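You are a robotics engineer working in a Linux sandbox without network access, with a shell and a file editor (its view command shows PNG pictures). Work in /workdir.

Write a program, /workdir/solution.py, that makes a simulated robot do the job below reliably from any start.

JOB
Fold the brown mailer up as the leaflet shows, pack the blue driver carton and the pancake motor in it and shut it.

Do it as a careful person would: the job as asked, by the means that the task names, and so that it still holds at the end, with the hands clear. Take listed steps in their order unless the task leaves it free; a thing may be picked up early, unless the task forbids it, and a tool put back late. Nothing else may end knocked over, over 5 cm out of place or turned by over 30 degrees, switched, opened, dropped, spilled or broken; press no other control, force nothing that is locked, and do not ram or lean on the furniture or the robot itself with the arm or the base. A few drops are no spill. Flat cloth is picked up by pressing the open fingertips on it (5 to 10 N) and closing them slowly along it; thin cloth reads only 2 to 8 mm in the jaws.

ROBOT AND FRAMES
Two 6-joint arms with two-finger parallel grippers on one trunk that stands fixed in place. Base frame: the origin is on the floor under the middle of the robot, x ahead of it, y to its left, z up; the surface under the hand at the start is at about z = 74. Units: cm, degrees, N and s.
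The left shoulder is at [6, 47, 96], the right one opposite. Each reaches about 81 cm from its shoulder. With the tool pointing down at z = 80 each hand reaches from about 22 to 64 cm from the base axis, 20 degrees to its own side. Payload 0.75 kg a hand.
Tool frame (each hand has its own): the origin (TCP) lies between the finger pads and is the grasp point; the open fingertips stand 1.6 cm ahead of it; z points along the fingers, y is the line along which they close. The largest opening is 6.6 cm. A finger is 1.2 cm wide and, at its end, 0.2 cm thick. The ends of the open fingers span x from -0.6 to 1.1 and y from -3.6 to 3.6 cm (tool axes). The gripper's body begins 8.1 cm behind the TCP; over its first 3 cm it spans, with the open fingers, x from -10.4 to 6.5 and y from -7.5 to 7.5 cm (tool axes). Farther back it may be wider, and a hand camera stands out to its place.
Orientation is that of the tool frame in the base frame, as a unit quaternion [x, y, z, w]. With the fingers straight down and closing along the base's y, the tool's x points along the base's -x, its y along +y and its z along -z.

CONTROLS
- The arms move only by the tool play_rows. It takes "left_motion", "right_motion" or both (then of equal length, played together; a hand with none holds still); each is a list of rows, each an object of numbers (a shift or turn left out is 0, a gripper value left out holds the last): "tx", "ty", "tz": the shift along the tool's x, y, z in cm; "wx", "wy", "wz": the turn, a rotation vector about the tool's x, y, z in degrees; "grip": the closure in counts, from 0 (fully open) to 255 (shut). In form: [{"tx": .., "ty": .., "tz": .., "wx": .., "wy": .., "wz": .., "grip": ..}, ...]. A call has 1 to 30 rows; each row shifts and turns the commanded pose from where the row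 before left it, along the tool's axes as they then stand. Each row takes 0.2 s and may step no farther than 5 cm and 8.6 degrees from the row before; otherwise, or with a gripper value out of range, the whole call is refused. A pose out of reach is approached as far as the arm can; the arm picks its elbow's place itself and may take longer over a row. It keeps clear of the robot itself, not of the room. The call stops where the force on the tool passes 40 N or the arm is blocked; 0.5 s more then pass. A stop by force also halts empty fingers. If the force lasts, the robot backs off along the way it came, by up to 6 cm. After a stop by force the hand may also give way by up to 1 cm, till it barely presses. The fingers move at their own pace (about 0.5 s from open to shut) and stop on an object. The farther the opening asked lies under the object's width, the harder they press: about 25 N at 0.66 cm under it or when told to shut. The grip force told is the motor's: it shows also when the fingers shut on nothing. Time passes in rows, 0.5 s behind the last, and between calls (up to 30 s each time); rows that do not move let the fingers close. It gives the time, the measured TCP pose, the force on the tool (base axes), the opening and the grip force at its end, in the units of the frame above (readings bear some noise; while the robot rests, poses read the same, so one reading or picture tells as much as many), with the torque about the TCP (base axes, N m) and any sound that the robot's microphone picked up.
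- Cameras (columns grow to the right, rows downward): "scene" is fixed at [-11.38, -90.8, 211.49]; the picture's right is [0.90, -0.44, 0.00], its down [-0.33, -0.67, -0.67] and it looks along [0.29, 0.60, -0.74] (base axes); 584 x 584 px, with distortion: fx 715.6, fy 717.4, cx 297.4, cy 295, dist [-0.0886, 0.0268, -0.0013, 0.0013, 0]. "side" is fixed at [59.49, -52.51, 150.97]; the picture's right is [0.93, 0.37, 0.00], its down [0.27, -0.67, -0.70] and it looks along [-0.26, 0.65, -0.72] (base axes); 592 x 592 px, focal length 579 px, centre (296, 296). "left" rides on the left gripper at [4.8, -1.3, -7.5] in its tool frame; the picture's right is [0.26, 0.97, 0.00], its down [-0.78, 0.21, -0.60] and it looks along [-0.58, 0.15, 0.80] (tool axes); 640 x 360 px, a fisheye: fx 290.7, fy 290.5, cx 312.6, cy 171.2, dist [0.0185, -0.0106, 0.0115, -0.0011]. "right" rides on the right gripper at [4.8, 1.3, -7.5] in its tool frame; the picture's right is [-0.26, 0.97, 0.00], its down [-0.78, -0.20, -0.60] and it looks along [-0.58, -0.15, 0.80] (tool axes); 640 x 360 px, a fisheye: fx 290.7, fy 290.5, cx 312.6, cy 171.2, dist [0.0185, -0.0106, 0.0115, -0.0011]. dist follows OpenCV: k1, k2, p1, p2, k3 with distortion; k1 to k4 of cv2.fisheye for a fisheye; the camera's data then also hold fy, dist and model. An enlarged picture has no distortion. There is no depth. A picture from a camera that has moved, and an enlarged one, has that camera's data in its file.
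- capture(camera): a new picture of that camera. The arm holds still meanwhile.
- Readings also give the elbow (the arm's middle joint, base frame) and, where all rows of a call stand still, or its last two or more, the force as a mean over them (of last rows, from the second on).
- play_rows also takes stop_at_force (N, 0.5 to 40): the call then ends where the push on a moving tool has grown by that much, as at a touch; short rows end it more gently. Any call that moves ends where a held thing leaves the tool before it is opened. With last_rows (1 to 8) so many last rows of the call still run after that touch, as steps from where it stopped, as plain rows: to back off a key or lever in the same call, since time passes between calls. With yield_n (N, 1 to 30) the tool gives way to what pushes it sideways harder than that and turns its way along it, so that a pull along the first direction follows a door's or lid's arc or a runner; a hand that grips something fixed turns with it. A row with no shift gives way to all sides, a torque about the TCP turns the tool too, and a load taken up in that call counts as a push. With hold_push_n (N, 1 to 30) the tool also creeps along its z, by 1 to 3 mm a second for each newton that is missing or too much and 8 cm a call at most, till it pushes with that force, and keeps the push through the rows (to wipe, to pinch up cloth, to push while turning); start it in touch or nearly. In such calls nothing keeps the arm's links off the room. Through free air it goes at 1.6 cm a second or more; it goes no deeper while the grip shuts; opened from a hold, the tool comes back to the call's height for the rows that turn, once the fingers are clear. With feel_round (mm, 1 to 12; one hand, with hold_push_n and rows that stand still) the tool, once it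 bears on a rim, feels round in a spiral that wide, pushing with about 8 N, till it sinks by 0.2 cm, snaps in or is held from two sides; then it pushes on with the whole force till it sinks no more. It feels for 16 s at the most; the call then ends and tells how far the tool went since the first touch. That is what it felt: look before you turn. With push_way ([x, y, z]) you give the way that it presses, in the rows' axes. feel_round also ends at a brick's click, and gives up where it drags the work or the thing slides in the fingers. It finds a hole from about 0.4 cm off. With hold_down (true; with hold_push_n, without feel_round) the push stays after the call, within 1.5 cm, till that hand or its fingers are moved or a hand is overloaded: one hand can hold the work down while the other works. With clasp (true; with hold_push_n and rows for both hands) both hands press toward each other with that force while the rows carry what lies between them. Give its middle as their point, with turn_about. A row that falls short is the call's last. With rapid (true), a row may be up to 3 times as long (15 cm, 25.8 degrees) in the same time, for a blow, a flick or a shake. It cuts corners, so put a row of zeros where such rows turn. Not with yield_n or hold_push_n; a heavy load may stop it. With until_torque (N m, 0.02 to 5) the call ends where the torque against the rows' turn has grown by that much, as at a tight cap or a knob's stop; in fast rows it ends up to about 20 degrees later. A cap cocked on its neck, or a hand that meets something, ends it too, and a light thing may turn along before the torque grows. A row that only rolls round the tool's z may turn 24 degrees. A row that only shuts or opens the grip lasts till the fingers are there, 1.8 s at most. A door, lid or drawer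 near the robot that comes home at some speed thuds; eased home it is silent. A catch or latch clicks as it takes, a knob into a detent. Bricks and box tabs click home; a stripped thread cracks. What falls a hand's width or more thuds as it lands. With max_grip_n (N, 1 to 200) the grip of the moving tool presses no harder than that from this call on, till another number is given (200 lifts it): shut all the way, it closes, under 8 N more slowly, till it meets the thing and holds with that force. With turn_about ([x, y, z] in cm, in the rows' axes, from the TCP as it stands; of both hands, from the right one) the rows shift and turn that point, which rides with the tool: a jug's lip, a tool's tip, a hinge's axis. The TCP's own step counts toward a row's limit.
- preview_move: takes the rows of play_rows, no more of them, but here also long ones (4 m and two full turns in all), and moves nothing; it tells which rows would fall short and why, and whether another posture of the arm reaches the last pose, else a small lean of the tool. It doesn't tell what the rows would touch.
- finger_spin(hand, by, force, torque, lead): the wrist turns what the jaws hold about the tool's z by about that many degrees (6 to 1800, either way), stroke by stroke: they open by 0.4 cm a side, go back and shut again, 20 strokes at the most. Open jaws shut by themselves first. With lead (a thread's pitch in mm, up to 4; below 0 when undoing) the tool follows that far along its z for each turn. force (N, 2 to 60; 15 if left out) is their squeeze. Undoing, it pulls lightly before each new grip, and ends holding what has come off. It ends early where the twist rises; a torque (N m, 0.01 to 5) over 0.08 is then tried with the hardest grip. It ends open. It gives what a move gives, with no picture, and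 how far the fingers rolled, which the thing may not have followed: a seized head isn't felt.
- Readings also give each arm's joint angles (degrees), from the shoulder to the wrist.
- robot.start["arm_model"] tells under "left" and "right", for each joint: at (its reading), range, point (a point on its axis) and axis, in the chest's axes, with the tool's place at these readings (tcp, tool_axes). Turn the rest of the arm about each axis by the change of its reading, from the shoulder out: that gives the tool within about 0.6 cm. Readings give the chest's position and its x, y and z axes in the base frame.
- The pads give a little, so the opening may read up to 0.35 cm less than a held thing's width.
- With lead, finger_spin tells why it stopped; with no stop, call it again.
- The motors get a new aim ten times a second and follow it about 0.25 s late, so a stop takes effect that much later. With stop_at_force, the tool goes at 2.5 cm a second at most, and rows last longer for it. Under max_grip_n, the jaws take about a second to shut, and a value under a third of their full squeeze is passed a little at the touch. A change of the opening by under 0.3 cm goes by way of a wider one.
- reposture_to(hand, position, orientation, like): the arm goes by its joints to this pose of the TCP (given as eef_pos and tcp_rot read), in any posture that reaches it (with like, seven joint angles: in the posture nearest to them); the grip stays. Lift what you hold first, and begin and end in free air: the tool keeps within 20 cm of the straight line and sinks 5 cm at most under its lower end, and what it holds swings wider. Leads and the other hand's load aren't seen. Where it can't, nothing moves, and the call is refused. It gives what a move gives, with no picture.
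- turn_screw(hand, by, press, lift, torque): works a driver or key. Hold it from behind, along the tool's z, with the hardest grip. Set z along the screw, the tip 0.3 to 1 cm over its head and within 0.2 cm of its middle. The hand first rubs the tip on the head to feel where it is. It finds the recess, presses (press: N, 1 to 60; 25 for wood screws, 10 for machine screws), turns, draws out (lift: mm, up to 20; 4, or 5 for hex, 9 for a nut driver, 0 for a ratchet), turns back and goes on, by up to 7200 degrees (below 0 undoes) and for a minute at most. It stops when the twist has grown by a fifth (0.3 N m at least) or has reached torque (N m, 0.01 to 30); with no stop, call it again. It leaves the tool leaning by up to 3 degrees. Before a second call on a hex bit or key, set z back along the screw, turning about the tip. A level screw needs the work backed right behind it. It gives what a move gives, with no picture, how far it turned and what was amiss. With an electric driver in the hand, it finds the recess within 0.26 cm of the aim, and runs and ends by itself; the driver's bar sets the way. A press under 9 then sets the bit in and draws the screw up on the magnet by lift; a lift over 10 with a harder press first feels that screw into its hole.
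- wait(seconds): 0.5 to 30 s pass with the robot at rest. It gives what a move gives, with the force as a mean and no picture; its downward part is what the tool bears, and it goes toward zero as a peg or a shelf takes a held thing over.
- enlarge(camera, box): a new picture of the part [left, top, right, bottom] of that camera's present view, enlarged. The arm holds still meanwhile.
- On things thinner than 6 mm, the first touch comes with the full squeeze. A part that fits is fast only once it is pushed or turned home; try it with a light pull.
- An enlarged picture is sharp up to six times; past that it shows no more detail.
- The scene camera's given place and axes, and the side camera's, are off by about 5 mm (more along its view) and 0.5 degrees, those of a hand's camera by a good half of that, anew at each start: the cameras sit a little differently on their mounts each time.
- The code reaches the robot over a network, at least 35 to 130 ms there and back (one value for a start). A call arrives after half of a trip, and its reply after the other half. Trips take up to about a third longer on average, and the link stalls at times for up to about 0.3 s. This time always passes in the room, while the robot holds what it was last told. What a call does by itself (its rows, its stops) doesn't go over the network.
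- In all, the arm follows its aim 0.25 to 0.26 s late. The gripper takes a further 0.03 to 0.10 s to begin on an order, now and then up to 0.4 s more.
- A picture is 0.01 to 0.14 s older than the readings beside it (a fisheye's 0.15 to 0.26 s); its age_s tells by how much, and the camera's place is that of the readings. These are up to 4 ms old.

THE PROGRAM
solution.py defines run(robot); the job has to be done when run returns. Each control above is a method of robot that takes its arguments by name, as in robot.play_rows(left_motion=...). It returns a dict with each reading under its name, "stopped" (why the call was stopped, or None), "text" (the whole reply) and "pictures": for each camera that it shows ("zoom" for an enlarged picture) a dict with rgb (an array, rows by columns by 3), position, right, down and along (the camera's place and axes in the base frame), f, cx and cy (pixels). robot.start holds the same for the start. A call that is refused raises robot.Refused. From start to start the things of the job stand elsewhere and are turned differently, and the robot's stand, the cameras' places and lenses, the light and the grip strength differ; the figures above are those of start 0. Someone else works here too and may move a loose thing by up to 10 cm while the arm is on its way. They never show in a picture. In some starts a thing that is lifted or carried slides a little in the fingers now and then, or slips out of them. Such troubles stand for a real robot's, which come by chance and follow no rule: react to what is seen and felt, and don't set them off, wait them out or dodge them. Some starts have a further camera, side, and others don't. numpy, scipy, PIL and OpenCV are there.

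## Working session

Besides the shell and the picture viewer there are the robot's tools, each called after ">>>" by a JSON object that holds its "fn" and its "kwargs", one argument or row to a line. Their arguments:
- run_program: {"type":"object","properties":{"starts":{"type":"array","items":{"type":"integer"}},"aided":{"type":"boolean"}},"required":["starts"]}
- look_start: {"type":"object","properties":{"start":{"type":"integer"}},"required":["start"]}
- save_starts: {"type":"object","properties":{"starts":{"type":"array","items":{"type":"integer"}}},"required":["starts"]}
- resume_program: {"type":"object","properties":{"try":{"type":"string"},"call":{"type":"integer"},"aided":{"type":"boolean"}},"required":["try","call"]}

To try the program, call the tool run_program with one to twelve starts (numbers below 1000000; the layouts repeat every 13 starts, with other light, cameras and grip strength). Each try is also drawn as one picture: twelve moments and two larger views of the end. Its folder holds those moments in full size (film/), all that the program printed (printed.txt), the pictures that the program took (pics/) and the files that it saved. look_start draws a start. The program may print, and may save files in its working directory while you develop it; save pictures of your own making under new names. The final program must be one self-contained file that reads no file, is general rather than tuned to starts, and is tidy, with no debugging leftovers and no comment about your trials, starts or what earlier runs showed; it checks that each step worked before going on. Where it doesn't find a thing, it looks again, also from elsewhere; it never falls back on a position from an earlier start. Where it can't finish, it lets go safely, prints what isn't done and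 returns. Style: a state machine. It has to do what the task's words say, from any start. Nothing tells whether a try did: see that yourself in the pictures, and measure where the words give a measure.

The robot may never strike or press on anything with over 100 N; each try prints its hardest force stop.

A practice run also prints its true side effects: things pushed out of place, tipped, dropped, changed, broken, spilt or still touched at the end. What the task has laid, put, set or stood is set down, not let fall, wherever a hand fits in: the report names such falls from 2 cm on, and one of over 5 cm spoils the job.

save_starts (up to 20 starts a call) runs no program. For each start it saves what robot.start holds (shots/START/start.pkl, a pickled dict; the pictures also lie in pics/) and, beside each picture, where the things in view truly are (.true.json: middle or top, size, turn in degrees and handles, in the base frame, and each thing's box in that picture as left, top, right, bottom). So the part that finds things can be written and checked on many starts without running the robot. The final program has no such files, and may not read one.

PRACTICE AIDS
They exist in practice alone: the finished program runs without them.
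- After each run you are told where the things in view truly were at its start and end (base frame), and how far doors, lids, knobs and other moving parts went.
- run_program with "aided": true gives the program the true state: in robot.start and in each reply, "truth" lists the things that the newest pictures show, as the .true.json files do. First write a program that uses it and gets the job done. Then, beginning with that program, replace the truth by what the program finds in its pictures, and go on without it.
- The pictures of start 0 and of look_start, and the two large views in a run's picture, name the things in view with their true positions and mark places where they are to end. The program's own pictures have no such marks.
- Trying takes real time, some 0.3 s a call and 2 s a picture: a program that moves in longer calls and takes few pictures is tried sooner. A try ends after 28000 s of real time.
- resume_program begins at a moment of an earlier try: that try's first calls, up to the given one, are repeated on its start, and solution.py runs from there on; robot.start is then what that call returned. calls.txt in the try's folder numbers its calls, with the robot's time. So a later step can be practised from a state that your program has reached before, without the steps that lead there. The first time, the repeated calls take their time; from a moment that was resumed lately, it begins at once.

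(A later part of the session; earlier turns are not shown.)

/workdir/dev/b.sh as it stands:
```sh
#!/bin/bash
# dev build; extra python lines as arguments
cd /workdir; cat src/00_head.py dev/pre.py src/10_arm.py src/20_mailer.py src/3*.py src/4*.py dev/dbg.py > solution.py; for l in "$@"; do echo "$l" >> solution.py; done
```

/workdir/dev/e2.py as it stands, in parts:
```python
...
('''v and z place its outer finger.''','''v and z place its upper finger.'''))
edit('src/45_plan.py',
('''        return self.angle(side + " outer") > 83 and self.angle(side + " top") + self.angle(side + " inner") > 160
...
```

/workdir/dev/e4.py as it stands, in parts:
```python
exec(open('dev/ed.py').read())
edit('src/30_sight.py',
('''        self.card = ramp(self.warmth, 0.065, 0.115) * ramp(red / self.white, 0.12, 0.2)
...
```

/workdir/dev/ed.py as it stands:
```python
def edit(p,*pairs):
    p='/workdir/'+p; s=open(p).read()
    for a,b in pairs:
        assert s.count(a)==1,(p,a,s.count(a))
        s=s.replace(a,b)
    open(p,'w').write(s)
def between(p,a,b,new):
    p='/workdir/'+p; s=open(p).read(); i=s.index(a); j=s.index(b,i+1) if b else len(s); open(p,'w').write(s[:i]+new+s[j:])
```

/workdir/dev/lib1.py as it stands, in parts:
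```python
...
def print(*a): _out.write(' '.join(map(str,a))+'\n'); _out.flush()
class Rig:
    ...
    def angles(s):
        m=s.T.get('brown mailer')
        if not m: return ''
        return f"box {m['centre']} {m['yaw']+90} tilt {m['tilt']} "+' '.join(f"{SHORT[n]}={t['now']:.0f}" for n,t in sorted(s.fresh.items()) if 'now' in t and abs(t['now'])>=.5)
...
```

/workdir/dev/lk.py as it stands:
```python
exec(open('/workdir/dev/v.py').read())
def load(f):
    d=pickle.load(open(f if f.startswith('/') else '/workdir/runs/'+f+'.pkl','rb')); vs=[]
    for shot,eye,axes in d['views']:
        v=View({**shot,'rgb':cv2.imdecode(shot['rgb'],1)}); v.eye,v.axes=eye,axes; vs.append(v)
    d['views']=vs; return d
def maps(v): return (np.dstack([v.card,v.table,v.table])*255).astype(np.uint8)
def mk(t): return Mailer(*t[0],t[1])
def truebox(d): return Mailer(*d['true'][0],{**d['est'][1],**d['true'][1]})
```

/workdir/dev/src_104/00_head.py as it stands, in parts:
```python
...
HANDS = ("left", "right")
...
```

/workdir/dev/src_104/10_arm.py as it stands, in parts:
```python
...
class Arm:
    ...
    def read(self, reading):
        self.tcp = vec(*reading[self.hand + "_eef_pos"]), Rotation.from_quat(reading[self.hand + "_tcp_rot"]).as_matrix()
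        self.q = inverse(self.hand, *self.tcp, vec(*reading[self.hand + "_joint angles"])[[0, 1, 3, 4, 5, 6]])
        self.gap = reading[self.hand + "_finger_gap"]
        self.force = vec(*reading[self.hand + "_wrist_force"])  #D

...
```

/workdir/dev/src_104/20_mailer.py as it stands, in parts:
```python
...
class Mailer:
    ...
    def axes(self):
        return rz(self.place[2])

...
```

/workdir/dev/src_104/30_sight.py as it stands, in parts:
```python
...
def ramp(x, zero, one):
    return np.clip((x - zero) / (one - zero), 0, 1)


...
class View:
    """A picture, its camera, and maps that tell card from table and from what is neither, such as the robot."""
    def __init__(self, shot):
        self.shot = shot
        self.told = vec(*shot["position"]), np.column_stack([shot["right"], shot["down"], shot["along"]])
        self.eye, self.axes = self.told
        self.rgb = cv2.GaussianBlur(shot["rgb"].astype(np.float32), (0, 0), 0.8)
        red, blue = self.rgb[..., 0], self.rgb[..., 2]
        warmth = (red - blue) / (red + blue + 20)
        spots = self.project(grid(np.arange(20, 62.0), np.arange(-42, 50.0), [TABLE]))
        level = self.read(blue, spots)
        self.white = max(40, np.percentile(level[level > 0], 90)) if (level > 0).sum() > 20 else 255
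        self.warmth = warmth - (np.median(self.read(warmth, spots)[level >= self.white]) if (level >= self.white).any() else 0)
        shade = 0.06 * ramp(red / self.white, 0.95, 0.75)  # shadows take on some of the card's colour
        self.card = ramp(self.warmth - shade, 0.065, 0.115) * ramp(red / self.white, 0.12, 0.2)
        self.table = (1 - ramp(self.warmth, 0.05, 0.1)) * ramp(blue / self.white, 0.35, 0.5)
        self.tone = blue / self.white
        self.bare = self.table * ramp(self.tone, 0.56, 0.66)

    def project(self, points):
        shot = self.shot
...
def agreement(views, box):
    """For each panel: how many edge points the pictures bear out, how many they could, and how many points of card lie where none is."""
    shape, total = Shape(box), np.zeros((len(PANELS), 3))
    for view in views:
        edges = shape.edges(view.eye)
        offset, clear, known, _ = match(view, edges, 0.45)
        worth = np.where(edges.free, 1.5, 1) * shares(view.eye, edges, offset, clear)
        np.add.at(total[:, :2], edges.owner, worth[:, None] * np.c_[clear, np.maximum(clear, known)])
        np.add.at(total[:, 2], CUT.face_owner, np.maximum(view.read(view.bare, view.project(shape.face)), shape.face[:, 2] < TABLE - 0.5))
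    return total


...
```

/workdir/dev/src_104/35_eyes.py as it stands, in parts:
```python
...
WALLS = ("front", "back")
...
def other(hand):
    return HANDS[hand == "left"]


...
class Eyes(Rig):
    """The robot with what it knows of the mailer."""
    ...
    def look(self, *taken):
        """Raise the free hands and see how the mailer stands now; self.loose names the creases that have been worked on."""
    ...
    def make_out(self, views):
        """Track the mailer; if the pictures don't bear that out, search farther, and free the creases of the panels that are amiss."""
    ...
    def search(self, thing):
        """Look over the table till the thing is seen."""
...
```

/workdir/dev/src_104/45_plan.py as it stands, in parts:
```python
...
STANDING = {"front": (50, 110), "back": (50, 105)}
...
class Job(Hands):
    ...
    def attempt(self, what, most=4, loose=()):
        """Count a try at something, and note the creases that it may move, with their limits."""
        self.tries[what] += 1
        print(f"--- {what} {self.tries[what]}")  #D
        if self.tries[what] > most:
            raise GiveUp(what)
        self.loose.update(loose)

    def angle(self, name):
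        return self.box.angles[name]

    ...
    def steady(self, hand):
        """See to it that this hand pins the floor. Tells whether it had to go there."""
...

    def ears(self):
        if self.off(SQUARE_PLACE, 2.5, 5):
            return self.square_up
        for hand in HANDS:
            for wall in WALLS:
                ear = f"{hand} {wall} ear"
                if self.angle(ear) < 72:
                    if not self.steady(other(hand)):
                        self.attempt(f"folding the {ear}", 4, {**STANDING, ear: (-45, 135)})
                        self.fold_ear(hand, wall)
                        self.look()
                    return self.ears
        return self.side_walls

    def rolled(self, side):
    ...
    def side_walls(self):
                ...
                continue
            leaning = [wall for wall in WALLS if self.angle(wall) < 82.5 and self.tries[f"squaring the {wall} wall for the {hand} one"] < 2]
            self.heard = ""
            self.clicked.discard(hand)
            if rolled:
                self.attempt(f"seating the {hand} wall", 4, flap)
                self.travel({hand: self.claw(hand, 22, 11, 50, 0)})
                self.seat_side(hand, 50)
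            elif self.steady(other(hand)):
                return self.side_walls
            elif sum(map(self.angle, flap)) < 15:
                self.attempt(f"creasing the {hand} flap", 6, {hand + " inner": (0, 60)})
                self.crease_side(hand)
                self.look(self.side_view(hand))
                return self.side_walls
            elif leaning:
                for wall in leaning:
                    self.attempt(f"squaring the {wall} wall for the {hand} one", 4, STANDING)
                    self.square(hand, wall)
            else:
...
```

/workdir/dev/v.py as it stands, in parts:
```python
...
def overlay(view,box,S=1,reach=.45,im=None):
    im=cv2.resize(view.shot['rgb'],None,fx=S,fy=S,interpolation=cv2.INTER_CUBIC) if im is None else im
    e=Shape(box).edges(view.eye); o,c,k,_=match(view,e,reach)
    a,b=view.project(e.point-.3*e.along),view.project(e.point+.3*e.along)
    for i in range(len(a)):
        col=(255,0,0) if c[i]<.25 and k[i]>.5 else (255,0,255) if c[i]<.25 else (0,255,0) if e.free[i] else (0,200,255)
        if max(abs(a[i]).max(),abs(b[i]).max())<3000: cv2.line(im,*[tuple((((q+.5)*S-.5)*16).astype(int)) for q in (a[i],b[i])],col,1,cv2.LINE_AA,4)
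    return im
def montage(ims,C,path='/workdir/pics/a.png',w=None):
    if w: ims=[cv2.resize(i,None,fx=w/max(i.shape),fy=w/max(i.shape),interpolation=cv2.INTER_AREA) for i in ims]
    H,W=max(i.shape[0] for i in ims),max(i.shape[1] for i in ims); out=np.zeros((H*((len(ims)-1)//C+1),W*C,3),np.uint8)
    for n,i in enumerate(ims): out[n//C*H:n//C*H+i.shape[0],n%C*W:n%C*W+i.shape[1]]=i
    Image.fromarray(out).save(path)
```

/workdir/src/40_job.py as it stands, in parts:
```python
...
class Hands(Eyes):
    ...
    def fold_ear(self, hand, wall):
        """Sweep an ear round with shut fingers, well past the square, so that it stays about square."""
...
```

```bash
cd /workdir && cat runs/10[35]_*/out.txt | grep LOOK | grep -o '[RL][fb]e=[5-9][0-9]' | cut -d= -f2 | sort -n | uniq -c | tr '\n' ';'; echo; grep -n 'LOOK1[3-7]' runs/105_start57/out.txt | cut -c1-200; cat runs/104_start57/pics/232_right.json; python3 - <<'E'
exec(open('/workdir/dev/lk.py').read())
import re
L=open('/workdir/runs/105_start57/out.txt').read()
n=int(re.search(r'folding the right front ear 1.*?LOOK(\d+)',L,re.S)[1])
d=load(f'105_start57/look{n:02d}')
def view(name,ref):
    j=json.load(open(f'/workdir/runs/104_start57/pics/{name}.json')); v=View({**j,'rgb':np.array(Image.open(f'/workdir/runs/104_start57/pics/{name}.png').convert('RGB'))})
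    v.eye=v.eye+ref.eye-ref.told[0]; v.axes=ref.axes@ref.told[1].T@v.axes; return v
ims=[]
for a,b in (('222_zoom','223_right'),('231_zoom','232_right'),('248_zoom','249_right'),('264_zoom','265_right'),('280_zoom','281_right')):
    vs=[view(a,d['views'][0]),view(b,d['views'][1])]
    s=Eyes.__new__(Eyes); s.box=mk(d['prior']); s.loose=dict(d['loose']); bx=s.make_out(vs)
    print(a,bx.place,[agreement([v],bx)[1:].sum(0) for v in vs],{k:round(x) for k,x in bx.angles.items() if abs(x)>2})
    if a[:3] in('231',): ims+=[overlay(v,bx) for v in vs]+[maps(v) for v in vs]
montage(ims,2)
E
```

```text
      1 83;     13 84;     13 85;     14 86;     16 87;     19 88;     14 89;      3 90;      3 91;
55:[193 433s 462r] LOOK13 [36.38  0.92  2.05] d[ 0.03 -0.01 -0.02] err fit 333/386/5 F=72 B=77 Rfe=90
58:[201 456s 484r] LOOK14 [36.4   0.9   2.05] d[ 0.02 -0.01  0.01] err fit 377/426/0 F=72 B=74 Rbe=88
64:[213 488s 517r] LOOK15 [36.51  0.96  2.51] d[0.11 0.05 0.46] err fit 483/544/0 Ri=23
67:[226 517s 547r] LOOK16 [36.51  0.96  2.63] d[-0.    0.    0.12] err fit 382/433/0 F=87 B=88
74:[245 576s 604r] LOOK17 [36.55  0.79  1.17] d[ 0.04 -0.17 -1.46] err fit 707/777/0 F=87 B=87 Ro=90 Rt=90 Ri=90
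{"position": [28.86, -20.83, 113.37], "right": [-0.9596, 0.1908, -0.2067], "down": [-0.0242, 0.6761, 0.7364], "along": [0.2803, 0.7117, -0.6442], "f": 290.7, "cx": 312.6, "cy": 171.2, "fy": 290.5, "dist": [0.0185, -0.0106, 0.0115, -0.0011], "model": "fisheye", "age_s": 0.249}amiss ['lid'] ['lid']
222_zoom [36.33  0.89  2.18] [array([161.04, 200.22,   9.86]), array([169.16, 184.08,   0.  ])] {'front': 75, 'back': 77, 'lid': 5, 'left front ear': 85, 'left back ear': 86, 'right front ear': -15, 'right back ear': -10}
poor fit [324.85 395.92  75.6 ]
amiss ['lid', 'tuck'] ['lid', 'tuck']
231_zoom [36.38  0.85  2.17] [array([152.5 , 203.15,  74.1 ]), array([172.35, 192.76,   0.  ])] {'front': 72, 'back': 77, 'lid': 5, 'left front ear': 84, 'left back ear': 86, 'right front ear': 90, 'right back ear': -10}
poor fit [332.45 392.95  43.69]
amiss ['lid'] ['lid']
248_zoom [36.18  0.79  2.47] [array([158.15, 213.65,  35.28]), array([178.53, 193.39,   0.  ])] {'front': 72, 'back': 77, 'lid': 5, 'left front ear': 85, 'left back ear': 87, 'right front ear': 90, 'right back ear': -10}
poor fit [335.41 408.77  45.8 ]
amiss ['lid'] ['lid']
264_zoom [35.98  0.75  2.59] [array([157.39, 215.92,  41.72]), array([178.41, 193.79,   0.  ])] {'front': 72, 'back': 77, 'lid': 5, 'left front ear': 85, 'left back ear': 86, 'right front ear': 90, 'right back ear': -10}
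poor fit [333.26 408.82  47.8 ]
amiss ['lid'] ['lid']
280_zoom [35.86  0.54  2.72] [array([152.6 , 211.95,  44.94]), array([180.41, 197.16,   0.  ])] {'front': 72, 'back': 76, 'lid': 5, 'left front ear': 85, 'left back ear': 86, 'right front ear': 90, 'right back ear': -10}
```

```bash
cd /workdir && python3 - <<'E'
exec(open('/workdir/dev/ed.py').read())
edit('src/30_sight.py',
('''        self.bare = self.table * ramp(self.tone, 0.56, 0.66)
''','''        self.bare = self.table * ramp(self.tone, 0.56, 0.66)
        self.empty = cv2.erode(self.bare, np.ones((5, 5)))  # with a margin, for panels that are seen edge-on
'''),
('view.read(view.bare, view.project(shape.face))','view.read(view.empty, view.project(shape.face))'))
edit('src/45_plan.py',
('''        for hand in HANDS:
            for wall in WALLS:
                ear = f"{hand} {wall} ear"
                if self.angle(ear) < 72:
                    if not self.steady(other(hand)):
                        self.attempt(f"folding the {ear}", 4, {**STANDING, ear: (-45, 135)})
                        self.fold_ear(hand, wall)
                        self.look()
                    return self.ears
        return self.side_walls
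''','''        return self.ears if any(map(self.turn_ear, HANDS)) else self.side_walls
'''),
('''    def ears(self):
''','''    def turn_ear(self, hand):
        """Take the next step to get both ears of this side in. Tells whether there was anything to do."""
        for wall in WALLS:
            ear = f"{hand} {wall} ear"
            if self.angle(ear) < 76:
                if not self.steady(other(hand)):
                    self.attempt(f"folding the {ear}", 4, {**STANDING, ear: (-45, 135)})
                    self.fold_ear(hand, wall)
                    self.look()
                return True
        return False

    def ears(self):
'''),
('''            elif self.steady(other(hand)):
                return self.side_walls
''','''            elif self.steady(other(hand)) or (sum(map(self.angle, flap)) < 40 and self.turn_ear(hand)):
                return self.side_walls
'''),
('''6, {hand + " inner": (0, 60)})''','''6, {hand + " inner": (0, 60), **{f"{hand} {wall} ear": (40, 110) for wall in WALLS}})'''))
E
python3 - <<'E'
import pickle,collections
R=pickle.load(open('/workdir/dev/ev_shade.pkl','rb')); print(len(R),sum(r['t'] for r in R),collections.Counter(r['f'].split('_')[0] for r in R))
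E
tail -3 dev/ev_shade.txt; nproc
cat > dev/x_ears.py <<'E'
_mo=Eyes.make_out
def make_out(s,views):
    for h in HANDS:
        if s.loose.get(h+' inner')==(0,60): s.loose.update({f'{h} {w} ear':(40,110) for w in WALLS})
    return _mo(s,views)
Eyes.make_out=make_out
E
```

```text
319 335.12560025700003 Counter({'101': 319})
101_start35/look19 getting over mishaps old {} new {'Ri': 8, 'Rt': -8} 
101_start35/look21 rolling the right wall old {} new {'Rt': -18, 'Ri': 17} 
319 old bad 19 new bad 11 time 1.0505504710250784 minfit 0.76542589513416
2
```

```bash
cd /workdir && cut -c1-150 dev/ev_shade.txt | grep -v 'new {} $'; echo; X=dev/x_ears.py timeout 570 python3 dev/ev2.py margin '101_*/look*' '113_*/look04' > dev/ev_margin.txt; cut -c1-150 dev/ev_margin.txt | grep -v 'new {} $'; python3 - <<'E'
import pickle
R=pickle.load(open('/workdir/dev/ev_margin.pkl','rb'))
for r in R:
    if 'flap' in r['what']:
        h=r['what'].split()[2]; print([ (round(r['est'][f'{h} {w} ear']),round(r['err'].get(f'{h} {w} ear',99))) for w in('front','back')],end=' ')
print(max(r['ag'][2]/r['ag'][1] for r in R))
E
```

```text
101_start26/look21 getting over mishaps old {'Lt': 9} new {'Lt': 9} 
101_start27/look36 tucking the lid in old {'F': 4} new {'F': 4} 
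101_start27/look37 pressing the lid home old {'F': 4} new {'F': 4} 
101_start31/look17 squaring the back wall old {'F': -8} new {'F': -4} 
101_start31/look18 squaring the front wal old {'F': -8} new {'F': -4} 
101_start32/look18 getting over mishaps old {} new {'Ri': 8, 'Rt': -8} 
101_start32/look20 rolling the right wall old {'Ri': -8} new {'Rt': -7} 
101_start33/look21 getting over mishaps old {'Lt': 36} new {'Lt': 35} 
101_start33/look32 tucking the lid in old {} new {'lid': -4} 
101_start35/look19 getting over mishaps old {} new {'Ri': 8, 'Rt': -8} 
101_start35/look21 rolling the right wall old {} new {'Rt': -18, 'Ri': 17} 
319 old bad 19 new bad 11 time 1.0505504710250784 minfit 0.76542589513416

101_start26/look21 getting over mishaps old {'Lt': 9} new {'Lt': 23} 
101_start27/look36 tucking the lid in old {'F': 4} new {'F': 4} 
101_start27/look37 pressing the lid home old {'F': 4} new {'F': 4} 
101_start30/look20 getting over mishaps old {} new {'Ri': 8} 
101_start31/look17 squaring the back wall old {'F': -8} new {'F': -4} 
101_start31/look18 squaring the front wal old {'F': -8} new {'F': -4} 
101_start32/look18 getting over mishaps old {} new {'Ri': 8, 'Rt': -8} 
101_start33/look21 getting over mishaps old {'Lt': 36} new {'Lt': 24} 
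101_start33/look32 tucking the lid in old {} new {'lid': -4} 
101_start33/look33 pressing the lid home old {} new {'lid': -4} 
101_start35/look19 getting over mishaps old {} new {'F': 3} 
101_start35/look21 rolling the right wall old {} new {'Rt': -18, 'Ri': 17} 
320 old bad 19 new bad 12 time 0.9833662980187505 minfit 0.76542589513416
[(88, -2), (88, -2)] [(87, 0), (87, -1)] [(88, -1), (87, -1)] [(85, -1), (85, -2)] [(85, -1), (85, -2)] [(85, -1), (85, -2)] [(88, -1), (88, -1)] [(86, -1), (85, -3)] [(90, 0), (86, -2)] [(84, -2), (84, -3)] [(85, -2), (84, -3)] [(90, -1), (87, -1)] [(86, -2), (85, -2)] [(85, -3), (85, -2)] [(86, -3), (85, -2)] [(88, -1), (85, -2)] [(87, -1), (85, -2)] [(87, -1), (85, -2)] [(89, -2), (87, -2)] [(84, -4), (86, -2)] [(89, 0), (88, -1)] [(84, -2), (85, -3)] [(88, -2), (88, -1)] [(85, -1), (85, -3)] [(91, 0), (88, -1)] [(84, -2), (85, -3)] [(89, -1), (86, -2)] [(83, -3), (85, -3)] [(68, -1), (86, -1)] 0.0012239903420693868
```

```bash
cd /workdir && sh dev/b.sh PEEK=False && timeout 500 python3 dev/mock.py 2>&1 | tail -8; sh dev/b.sh PEEK=False
```

```text
292 shut:1769/tuck_in:1493 [ 69  31  96 -34  31   5] [34 57 66 62 73  5] r fingers-back 0.6
[292 938s] 70  | l e=[-0.  0. -0.] F=[0 0 0] | r e=[-0. -0. -0.] F=[0 0 0]
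[293 941s] righted  | l e=[-0.  0. -0.] F=[0 0 0] | r e=[-0. -0. -0.] F=[0 0 0]
[294 944s] 88  | l e=[-0.  0. -0.] F=[0 0 0] | r e=[-0. -0. -0.] F=[0 0 0]
--- pressing the lid home 1
[300 962s] lid | l e=[-0.  0. -0.] F=[0 0 0] | r e=[0. 0. 0.] F=[0 0 0]
DONE 966.6 52 
time 967 calls 302
```

>>> {"fn": "run_program", "kwargs": {
  "starts": [62,71,72,73,74,75,76,77,78,79,80,81]
}}

```text
start 62: the program ran to its end; ended at 953 s after 390 calls; force stops 0; side effects: none; picture: runs/114_start62/film.png
truly, at the start (base frame, cm): brown mailer middle [31.0, 8.4, 74.1], turned -83.0 degrees; blue driver carton middle [25.1, 45.2, 74.9], turned -5.0 degrees; brown mailer inside top [31.4, 8.5, 74.3], turned -83.0 degrees; pancake motor middle [30.9, -25.5, 74.9], turned -61.0 degrees; brown mailer right outer wall middle [32.5, -4.5, 74.1], turned to -0.0 degrees (shut 90.0, open 0.0); brown mailer right front ear middle [23.5, -4.6, 74.1], turned to -0.0 degrees (shut 90.0, open 0.0); brown mailer right wall top middle [32.9, -7.9, 74.1], turned to 0.0 degrees (shut 90.0, open 0.0); brown mailer right inner wall middle [33.3, -11.4, 74.1], turned to 0.0 degrees (shut 90.0, open 0.0); brown mailer left inner wall middle [28.7, 28.2, 74.1], turned to 0.0 degrees (shut 90.0, open 0.0); brown mailer front wall middle [22.0, 7.4, 74.1], turned to 0.0 degrees (shut 90.0, open 0.0); brown mailer right back ear middle [41.3, -2.6, 74.1], turned to 0.0 degrees (shut 90.0, open 0.0); brown mailer left wall top middle [29.1, 24.8, 74.1], turned to 0.0 degrees (shut 90.0, open 0.0); brown mailer left outer wall middle [29.5, 21.3, 74.1], turned to -0.0 degrees (shut 90.0, open 0.0); brown mailer left back ear middle [38.4, 21.5, 74.1], turned to 0.0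 degrees (shut 90.0, open 0.0); brown mailer back wall middle [40.0, 9.5, 74.1], turned to -0.0 degrees (shut 90.0, open 0.0); brown mailer left front ear middle [20.7, 19.4, 74.1], turned to -0.0 degrees (shut 90.0, open 0.0)
truly, at the end (base frame, cm): brown mailer middle [32.7, 2.9, 74.1], turned -91.0 degrees; blue driver carton middle [32.3, 6.3, 75.2], turned 179.0 degrees; brown mailer inside top [33.1, 2.9, 74.3], turned -91.0 degrees; pancake motor middle [32.4, -0.5, 75.2], turned 119.0 degrees; brown mailer left wall top middle [32.8, 12.4, 80.4], turned to 92.6 degrees (shut 90.0, open 0.0); brown mailer right wall top middle [32.6, -6.6, 80.4], turned to 92.4 degrees (shut 90.0, open 0.0); brown mailer left front ear middle [29.3, 12.4, 77.4], turned to 89.5 degrees (shut 90.0, open 0.0); brown mailer left lid wing middle [32.8, 11.5, 77.9], turned to 91.4 degrees (shut 90.0, open 0.0); brown mailer right front ear middle [29.1, -6.6, 77.4], turned to 89.5 degrees (shut 90.0, open 0.0); brown mailer left outer wall middle [32.8, 12.8, 77.3], turned to 89.6 degrees (shut 90.0, open 0.0); brown mailer right lid wing middle [32.7, -5.7, 77.9], turned to 92.5 degrees (shut 90.0, open 0.0); brown mailer left inner wall middle [32.8, 12.0, 77.3], turned to 86.7 degrees (shut 90.0, open 0.0); brown mailer right outer wall middle [32.6, -7.0, 77.3], turned to 89.6 degrees (shut 90.0, open 0.0); brown mailer right inner wall middle [32.6, -6.2, 77.3], turned to 87.0 degrees (shut 90.0, open 0.0); brown mailer left back ear middle [36.0, 12.4, 77.1], turned to 89.5 degrees (shut 90.0, open 0.0); brown mailer lid middle [32.7, 2.9, 80.2], turned to 91.1 degrees (shut 90.0, open 0.0)
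truly, parts that move: brown mailer right outer wall turns from 90 (shut) to 0 (open) degrees: -0 at the start, -0.1 to 91 on the way, 89.6 at the end; brown mailer right front ear turns from 90 (shut) to 0 (open) degrees: -0 at the start, -28.6 to 155.8 on the way, 89.5 at the end; brown mailer right wall top turns from 90 (shut) to 0 (open) degrees: 0 at the start, -0.2 to 94.9 on the way, 92.4 at the end; brown mailer right inner wall turns from 90 (shut) to 0 (open) degrees: 0 at the start, 0 to 125.6 on the way, 87 at the end; brown mailer left inner wall turns from 90 (shut) to 0 (open) degrees: 0 at the start, 0 to 125.2 on the way, 86.7 at the end; brown mailer front wall turns from 90 (shut) to 0 (open) degrees: 0 at the start, 0 to 147.3 on the way, 85.6 at the end; brown mailer right back ear turns from 90 (shut) to 0 (open) degrees: 0 at the start, -24.6 to 153.7 on the way, 89.5 at the end; brown mailer left wall top turns from 90 (shut) to 0 (open) degrees: 0 at the start, -0.3 to 94.7 on the way, 92.6 at the end

start 71: the program ran to its end; ended at 959 s after 394 calls; force stops 0; side effects: none; picture: runs/114_start71/film.png
truly, at the start (base frame, cm): brown mailer middle [31.0, 6.8, 74.1], turned -86.0 degrees; blue driver carton middle [45.3, 41.7, 74.9], turned -26.0 degrees; brown mailer inside top [31.4, 6.8, 74.3], turned -86.0 degrees; pancake motor middle [29.5, -22.6, 74.9], turned -91.0 degrees; brown mailer right outer wall middle [32.0, -6.2, 74.1], turned to -0.0 degrees (shut 90.0, open 0.0); brown mailer right wall top middle [32.3, -9.7, 74.1], turned to 0.0 degrees (shut 90.0, open 0.0); brown mailer right back ear middle [40.8, -4.6, 74.1], turned to 0.0 degrees (shut 90.0, open 0.0); brown mailer right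 inner wall middle [32.5, -13.1, 74.1], turned to 0.0 degrees (shut 90.0, open 0.0); brown mailer right front ear middle [23.0, -6.0, 74.1], turned to -0.0 degrees (shut 90.0, open 0.0); brown mailer back wall middle [40.0, 7.5, 74.1], turned to -0.0 degrees (shut 90.0, open 0.0); brown mailer right lid wing middle [49.8, -2.9, 74.1], turned to 0.0 degrees (shut 90.0, open 0.0); brown mailer front wall middle [22.0, 6.1, 74.1], turned to 0.0 degrees (shut 90.0, open 0.0); brown mailer left wall top middle [29.8, 23.2, 74.1], turned to 0.0 degrees (shut 90.0, open 0.0); brown mailer left outer wall middle [30.0, 19.7, 74.1], turned to -0.0 degrees (shut 90.0, open 0.0); brown mailer left inner wall middle [29.5, 26.6, 74.1], turned to 0.0 degrees (shut 90.0, open 0.0); brown mailer left back ear middle [39.0, 19.5, 74.1], turned to 0.0 degrees (shut 90.0, open 0.0)
truly, at the end (base frame, cm): brown mailer middle [32.1, 2.6, 74.1], turned -92.0 degrees; blue driver carton middle [31.5, 5.8, 75.2], turned 179.0 degrees; brown mailer inside top [32.5, 2.5, 74.3], turned -92.0 degrees; pancake motor middle [31.1, -0.5, 75.2], turned 86.0 degrees; brown mailer left wall top middle [32.5, 12.1, 80.4], turned to 92.0 degrees (shut 90.0, open 0.0); brown mailer right wall top middle [31.7, -7.0, 80.4], turned to 91.9 degrees (shut 90.0, open 0.0); brown mailer left front ear middle [28.9, 12.2, 77.4], turned to 89.5 degrees (shut 90.0, open 0.0); brown mailer left lid wing middle [32.5, 11.1, 77.9], turned to 93.4 degrees (shut 90.0, open 0.0); brown mailer right front ear middle [28.1, -6.8, 77.4], turned to 89.5 degrees (shut 90.0, open 0.0); brown mailer left outer wall middle [32.5, 12.4, 77.3], turned to 89.6 degrees (shut 90.0, open 0.0); brown mailer right lid wing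 middle [31.8, -6.0, 77.9], turned to 92.9 degrees (shut 90.0, open 0.0); brown mailer left inner wall middle [32.4, 11.7, 77.3], turned to 87.3 degrees (shut 90.0, open 0.0); brown mailer right outer wall middle [31.7, -7.3, 77.3], turned to 89.6 degrees (shut 90.0, open 0.0); brown mailer right inner wall middle [31.7, -6.6, 77.3], turned to 87.4 degrees (shut 90.0, open 0.0); brown mailer left back ear middle [35.7, 11.9, 77.1], turned to 89.5 degrees (shut 90.0, open 0.0); brown mailer lid middle [32.2, 2.6, 80.2], turned to 91.6 degrees (shut 90.0, open 0.0)
truly, parts that move: brown mailer right outer wall turns from 90 (shut) to 0 (open) degrees: -0 at the start, -0.1 to 91.2 on the way, 89.6 at the end; brown mailer right wall top turns from 90 (shut) to 0 (open) degrees: 0 at the start, -0.3 to 94.1 on the way, 91.9 at the end; brown mailer right back ear turns from 90 (shut) to 0 (open) degrees: 0 at the start, -22.4 to 152.6 on the way, 89.5 at the end; brown mailer right inner wall turns from 90 (shut) to 0 (open) degrees: 0 at the start, 0 to 125.1 on the way, 87.4 at the end; brown mailer right front ear turns from 90 (shut) to 0 (open) degrees: -0 at the start, -27.7 to 155.2 on the way, 89.5 at the end; brown mailer back wall turns from 90 (shut) to 0 (open) degrees: -0 at the start, -0 to 146 on the way, 90.7 at the end; brown mailer right lid wing turns from 90 (shut) to 0 (open) degrees: 0 at the start, 0 to 159.3 on the way, 92.9 at the end; brown mailer front wall turns from 90 (shut) to 0 (open) degrees: 0 at the start, 0 to 146.4 on the way, 84.8 at the end

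start 72: the program ran to its end; ended at 968 s after 398 calls; force stops 0; side effects: none; picture: runs/114_start72/film.png
truly, at the start (base frame, cm): brown mailer middle [30.1, 9.2, 74.1], turned -80.0 degrees; blue driver carton middle [46.9, 43.0, 74.9], turned -20.0 degrees; brown mailer inside top [30.5, 9.3, 74.3], turned -80.0 degrees; pancake motor middle [35.3, -25.2, 74.9], turned -84.0 degrees; brown mailer right outer wall middle [32.4, -3.6, 74.1], turned to -0.0 degrees (shut 90.0, open 0.0); brown mailer right wall top middle [33.0, -7.0, 74.1], turned to 0.0 degrees (shut 90.0, open 0.0); brown mailer left back ear middle [36.7, 22.7, 74.1], turned to 0.0 degrees (shut 90.0, open 0.0); brown mailer right back ear middle [41.0, -1.1, 74.1], turned to 0.0 degrees (shut 90.0, open 0.0); brown mailer right inner wall middle [33.7, -10.4, 74.1], turned to 0.0 degrees (shut 90.0, open 0.0); brown mailer left lid wing middle [45.8, 23.3, 74.1], turned to 0.0 degrees (shut 90.0, open 0.0); brown mailer left inner wall middle [26.5, 28.8, 74.1], turned to 0.0 degrees (shut 90.0, open 0.0); brown mailer left wall top middle [27.2, 25.4, 74.1], turned to 0.0 degrees (shut 90.0, open 0.0); brown mailer right front ear middle [23.5, -4.3, 74.1], turned to -0.0 degrees (shut 90.0, open 0.0); brown mailer left outer wall middle [27.8, 22.0, 74.1], turned to -0.0 degrees (shut 90.0, open 0.0); brown mailer back wall middle [39.0, 10.8, 74.1], turned to -0.0 degrees (shut 90.0, open 0.0); brown mailer right lid wing middle [49.8, 1.6, 74.1], turned to 0.0 degrees (shut 90.0, open 0.0)
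truly, at the end (base frame, cm): brown mailer middle [33.0, 2.5, 74.1], turned -92.0 degrees; blue driver carton middle [33.0, 5.8, 75.2], turned 177.0 degrees; brown mailer inside top [33.4, 2.5, 74.3], turned -92.0 degrees; pancake motor middle [32.7, -0.5, 75.2], turned 93.0 degrees; brown mailer left wall top middle [33.4, 12.0, 80.4], turned to 91.8 degrees (shut 90.0, open 0.0); brown mailer right wall top middle [32.7, -7.0, 80.4], turned to 92.2 degrees (shut 90.0, open 0.0); brown mailer left front ear middle [29.8, 12.1, 77.4], turned to 89.5 degrees (shut 90.0, open 0.0); brown mailer right front ear middle [29.2, -6.9, 77.4], turned to 89.5 degrees (shut 90.0, open 0.0); brown mailer left lid wing middle [33.5, 11.0, 77.9], turned to 93.7 degrees (shut 90.0, open 0.0); brown mailer right lid wing middle [32.9, -6.1, 77.9], turned to 93.6 degrees (shut 90.0, open 0.0); brown mailer left outer wall middle [33.4, 12.4, 77.3], turned to 89.6 degrees (shut 90.0, open 0.0); brown mailer right outer wall middle [32.7, -7.3, 77.3], turned to 89.6 degrees (shut 90.0, open 0.0); brown mailer left inner wall middle [33.4, 11.6, 77.3], turned to 87.5 degrees (shut 90.0, open 0.0); brown mailer right inner wall middle [32.7, -6.6, 77.3], turned to 87.2 degrees (shut 90.0, open 0.0); brown mailer left back ear middle [36.6, 11.9, 77.2], turned to 89.5 degrees (shut 90.0, open 0.0); brown mailer right back ear middle [36.0, -7.1, 77.2], turned to 89.5 degrees (shut 90.0, open 0.0)
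truly, parts that move: brown mailer right outer wall turns from 90 (shut) to 0 (open) degrees: -0 at the start, -0.1 to 91.4 on the way, 89.6 at the end; brown mailer right wall top turns from 90 (shut) to 0 (open) degrees: 0 at the start, -0.3 to 94.3 on the way, 92.2 at the end; brown mailer left back ear turns from 90 (shut) to 0 (open) degrees: 0 at the start, -20.7 to 151.9 on the way, 89.5 at the end; brown mailer right back ear turns from 90 (shut) to 0 (open) degrees: 0 at the start, -20.7 to 153.9 on the way, 89.5 at the end; brown mailer right inner wall turns from 90 (shut) to 0 (open) degrees: 0 at the start, 0 to 124.4 on the way, 87.2 at the end; brown mailer left lid wing turns from 90 (shut) to 0 (open) degrees: 0 at the start, 0 to 160.4 on the way, 93.7 at the end; brown mailer left inner wall turns from 90 (shut) to 0 (open) degrees: 0 at the start, 0 to 126.1 on the way, 87.5 at the end; brown mailer left wall top turns from 90 (shut) to 0 (open) degrees: 0 at the start, -0.3 to 93.8 on the way, 91.8 at the end

start 73: the program ran to its end; ended at 997 s after 411 calls; force stops 0; side effects: none; picture: runs/114_start73/film.png
truly, at the start (base frame, cm): brown mailer middle [36.7, 10.2, 74.1], turned -70.0 degrees; blue driver carton middle [34.6, 44.5, 74.9], turned 2.0 degrees; brown mailer inside top [37.1, 10.4, 74.3], turned -70.0 degrees; pancake motor middle [28.2, -18.1, 74.9], turned -72.0 degrees; brown mailer right front ear middle [32.5, -4.2, 74.1], turned to -0.0 degrees (shut 90.0, open 0.0); brown mailer right outer wall middle [41.2, -2.0, 74.1], turned to 0.0 degrees (shut 90.0, open 0.0); brown mailer right wall top middle [42.4, -5.2, 74.2], turned to -0.0 degrees (shut 90.0, open 0.0); brown mailer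 right inner wall middle [43.6, -8.4, 74.2], turned to 0.0 degrees (shut 90.0, open 0.0); brown mailer front wall middle [28.2, 7.1, 74.1], turned to 0.0 degrees (shut 90.0, open 0.0); brown mailer right back ear middle [49.3, 2.0, 74.2], turned to 0.0 degrees (shut 90.0, open 0.0); brown mailer left inner wall middle [29.8, 28.9, 74.1], turned to 0.0 degrees (shut 90.0, open 0.0); brown mailer left back ear middle [40.9, 24.7, 74.1], turned to 0.0 degrees (shut 90.0, open 0.0); brown mailer left lid wing middle [49.8, 26.8, 74.2], turned to 0.0 degrees (shut 90.0, open 0.0); brown mailer left wall top middle [31.0, 25.7, 74.1], turned to -0.0 degrees (shut 90.0, open 0.0); brown mailer back wall middle [45.2, 13.4, 74.1], turned to -0.0 degrees (shut 90.0, open 0.0); brown mailer left outer wall middle [32.2, 22.4, 74.1], turned to -0.0 degrees (shut 90.0, open 0.0)
truly, at the end (base frame, cm): brown mailer middle [32.4, 2.3, 74.1], turned -92.0 degrees; blue driver carton middle [31.9, 5.4, 75.2], turned 178.0 degrees; brown mailer inside top [32.8, 2.3, 74.3], turned -92.0 degrees; pancake motor middle [32.0, -1.0, 75.2], turned 106.0 degrees; brown mailer right wall top middle [32.1, -7.2, 80.4], turned to 92.1 degrees (shut 90.0, open 0.0); brown mailer left wall top middle [32.7, 11.8, 80.4], turned to 91.8 degrees (shut 90.0, open 0.0); brown mailer right front ear middle [28.6, -7.1, 77.4], turned to 89.5 degrees (shut 90.0, open 0.0); brown mailer left front ear middle [29.2, 11.9, 77.4], turned to 89.5 degrees (shut 90.0, open 0.0); brown mailer right lid wing middle [32.2, -6.3, 77.9], turned to 94.1 degrees (shut 90.0, open 0.0); brown mailer left lid wing middle [32.7, 10.8, 77.9], turned to 93.2 degrees (shut 90.0, open 0.0); brown mailer right outer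 wall middle [32.1, -7.6, 77.3], turned to 89.6 degrees (shut 90.0, open 0.0); brown mailer left outer wall middle [32.7, 12.1, 77.3], turned to 89.6 degrees (shut 90.0, open 0.0); brown mailer right inner wall middle [32.1, -6.9, 77.3], turned to 87.3 degrees (shut 90.0, open 0.0); brown mailer left inner wall middle [32.7, 11.4, 77.3], turned to 87.6 degrees (shut 90.0, open 0.0); brown mailer right back ear middle [35.3, -7.3, 77.1], turned to 89.5 degrees (shut 90.0, open 0.0); brown mailer lid middle [32.4, 2.3, 80.2], turned to 91.1 degrees (shut 90.0, open 0.0)
truly, parts that move: brown mailer right front ear turns from 90 (shut) to 0 (open) degrees: -0 at the start, -29.2 to 156.3 on the way, 89.5 at the end; brown mailer right outer wall turns from 90 (shut) to 0 (open) degrees: 0 at the start, -0.1 to 91.7 on the way, 89.6 at the end; brown mailer right wall top turns from 90 (shut) to 0 (open) degrees: -0 at the start, -0.2 to 93.8 on the way, 92.1 at the end; brown mailer right inner wall turns from 90 (shut) to 0 (open) degrees: 0 at the start, 0 to 124.9 on the way, 87.3 at the end; brown mailer front wall turns from 90 (shut) to 0 (open) degrees: 0 at the start, 0 to 147.4 on the way, 85 at the end; brown mailer right back ear turns from 90 (shut) to 0 (open) degrees: 0 at the start, -17.8 to 153.4 on the way, 89.5 at the end; brown mailer left inner wall turns from 90 (shut) to 0 (open) degrees: 0 at the start, 0 to 124.3 on the way, 87.6 at the end; brown mailer left back ear turns from 90 (shut) to 0 (open) degrees: 0 at the start, -17.8 to 152 on the way, 89.5 at the end

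start 74: the program ran to its end; ended at 965 s after 406 calls; force stops 0; side effects: none; picture: runs/114_start74/film.png
truly, at the start (base frame, cm): brown mailer middle [32.9, 8.7, 74.1], turned -107.0 degrees; blue driver carton middle [37.6, 45.6, 74.9], turned 7.0 degrees; brown mailer inside top [33.2, 8.6, 74.3], turned -107.0 degrees; pancake motor middle [47.2, -21.2, 74.9], turned -110.0 degrees; brown mailer left inner wall middle [38.9, 27.7, 74.1], turned to 0.0 degrees (shut 90.0, open 0.0); brown mailer right back ear middle [37.7, -5.5, 74.1], turned to 0.0 degrees (shut 90.0, open 0.0); brown mailer left wall top middle [37.8, 24.5, 74.1], turned to 0.0 degrees (shut 90.0, open 0.0); brown mailer right outer wall middle [29.0, -3.7, 74.1], turned to -0.0 degrees (shut 90.0, open 0.0); brown mailer right wall top middle [27.9, -7.0, 74.1], turned to 0.0 degrees (shut 90.0, open 0.0); brown mailer left outer wall middle [36.8, 21.1, 74.1], turned to -0.0 degrees (shut 90.0, open 0.0); brown mailer right inner wall middle [26.9, -10.3, 74.1], turned to 0.0 degrees (shut 90.0, open 0.0); brown mailer back wall middle [41.5, 6.0, 74.1], turned to -0.0 degrees (shut 90.0, open 0.0); brown mailer right lid wing middle [46.7, -7.2, 74.1], turned to 0.0 degrees (shut 90.0, open 0.0); brown mailer left front ear middle [28.0, 23.0, 74.1], turned to -0.0 degrees (shut 90.0, open 0.0); brown mailer right front ear middle [20.7, -0.1, 74.1], turned to -0.0 degrees (shut 90.0, open 0.0); brown mailer left back ear middle [45.0, 17.6, 74.1], turned to 0.0 degrees (shut 90.0, open 0.0)
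truly, at the end (base frame, cm): brown mailer middle [32.9, 2.9, 74.1], turned -92.0 degrees; blue driver carton middle [32.7, 6.4, 75.2], turned 177.0 degrees; brown mailer inside top [33.3, 2.9, 74.3], turned -92.0 degrees; pancake motor middle [32.6, -0.6, 75.2], turned 69.0 degrees; brown mailer left wall top middle [33.3, 12.4, 80.4], turned to 91.8 degrees (shut 90.0, open 0.0); brown mailer right wall top middle [32.5, -6.6, 80.4], turned to 92.5 degrees (shut 90.0, open 0.0); brown mailer left front ear middle [29.8, 12.5, 77.4], turned to 89.5 degrees (shut 90.0, open 0.0); brown mailer left lid wing middle [33.3, 11.4, 77.9], turned to 94.6 degrees (shut 90.0, open 0.0); brown mailer right front ear middle [29.0, -6.5, 77.4], turned to 89.5 degrees (shut 90.0, open 0.0); brown mailer left outer wall middle [33.3, 12.7, 77.3], turned to 89.6 degrees (shut 90.0, open 0.0); brown mailer right lid wing middle [32.6, -5.8, 77.9], turned to 90.0 degrees (shut 90.0, open 0.0); brown mailer left inner wall middle [33.3, 12.0, 77.3], turned to 87.5 degrees (shut 90.0, open 0.0); brown mailer right outer wall middle [32.5, -7.0, 77.3], turned to 89.6 degrees (shut 90.0, open 0.0); brown mailer right inner wall middle [32.6, -6.2, 77.3], turned to 86.8 degrees (shut 90.0, open 0.0); brown mailer left back ear middle [36.5, 12.3, 77.1], turned to 89.5 degrees (shut 90.0, open 0.0); brown mailer lid middle [33.0, 2.9, 80.2], turned to 91.3 degrees (shut 90.0, open 0.0)
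truly, parts that move: brown mailer left inner wall turns from 90 (shut) to 0 (open) degrees: 0 at the start, 0 to 125.9 on the way, 87.5 at the end; brown mailer right back ear turns from 90 (shut) to 0 (open) degrees: 0 at the start, -27.5 to 153.6 on the way, 89.5 at the end; brown mailer left wall top turns from 90 (shut) to 0 (open) degrees: 0 at the start, -0.3 to 94.1 on the way, 91.8 at the end; brown mailer right outer wall turns from 90 (shut) to 0 (open) degrees: -0 at the start, -0.1 to 90.7 on the way, 89.6 at the end; brown mailer right wall top turns from 90 (shut) to 0 (open) degrees: 0 at the start, -0.2 to 94.5 on the way, 92.5 at the end; brown mailer left outer wall turns from 90 (shut) to 0 (open) degrees: -0 at the start, -0.1 to 90.5 on the way, 89.6 at the end; brown mailer right inner wall turns from 90 (shut) to 0 (open) degrees: 0 at the start, 0 to 127 on the way, 86.8 at the end; brown mailer back wall turns from 90 (shut) to 0 (open) degrees: -0 at the start, -0 to 147.8 on the way, 91 at the end

start 75: the program ran to its end; ended at 995 s after 403 calls; force stops 0; side effects: none; picture: runs/114_start75/film.png
truly, at the start (base frame, cm): brown mailer middle [31.0, 8.4, 74.1], turned -83.0 degrees; blue driver carton middle [25.1, 45.2, 74.9], turned -5.0 degrees; brown mailer inside top [31.4, 8.5, 74.3], turned -83.0 degrees; pancake motor middle [30.9, -25.5, 74.9], turned -61.0 degrees; brown mailer left back ear middle [38.4, 21.5, 74.1], turned to 0.0 degrees (shut 90.0, open 0.0); brown mailer left outer wall middle [29.5, 21.3, 74.1], turned to -0.0 degrees (shut 90.0, open 0.0); brown mailer left wall top middle [29.1, 24.8, 74.1], turned to 0.0 degrees (shut 90.0, open 0.0); brown mailer left inner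 wall middle [28.7, 28.2, 74.1], turned to 0.0 degrees (shut 90.0, open 0.0); brown mailer right outer wall middle [32.5, -4.5, 74.1], turned to -0.0 degrees (shut 90.0, open 0.0); brown mailer right front ear middle [23.5, -4.6, 74.1], turned to -0.0 degrees (shut 90.0, open 0.0); brown mailer right wall top middle [32.9, -7.9, 74.1], turned to 0.0 degrees (shut 90.0, open 0.0); brown mailer right inner wall middle [33.3, -11.4, 74.1], turned to 0.0 degrees (shut 90.0, open 0.0); brown mailer left lid wing middle [47.6, 21.5, 74.1], turned to 0.0 degrees (shut 90.0, open 0.0); brown mailer left front ear middle [20.7, 19.4, 74.1], turned to -0.0 degrees (shut 90.0, open 0.0); brown mailer right back ear middle [41.3, -2.6, 74.1], turned to 0.0 degrees (shut 90.0, open 0.0); brown mailer back wall middle [40.0, 9.5, 74.1], turned to -0.0 degrees (shut 90.0, open 0.0)
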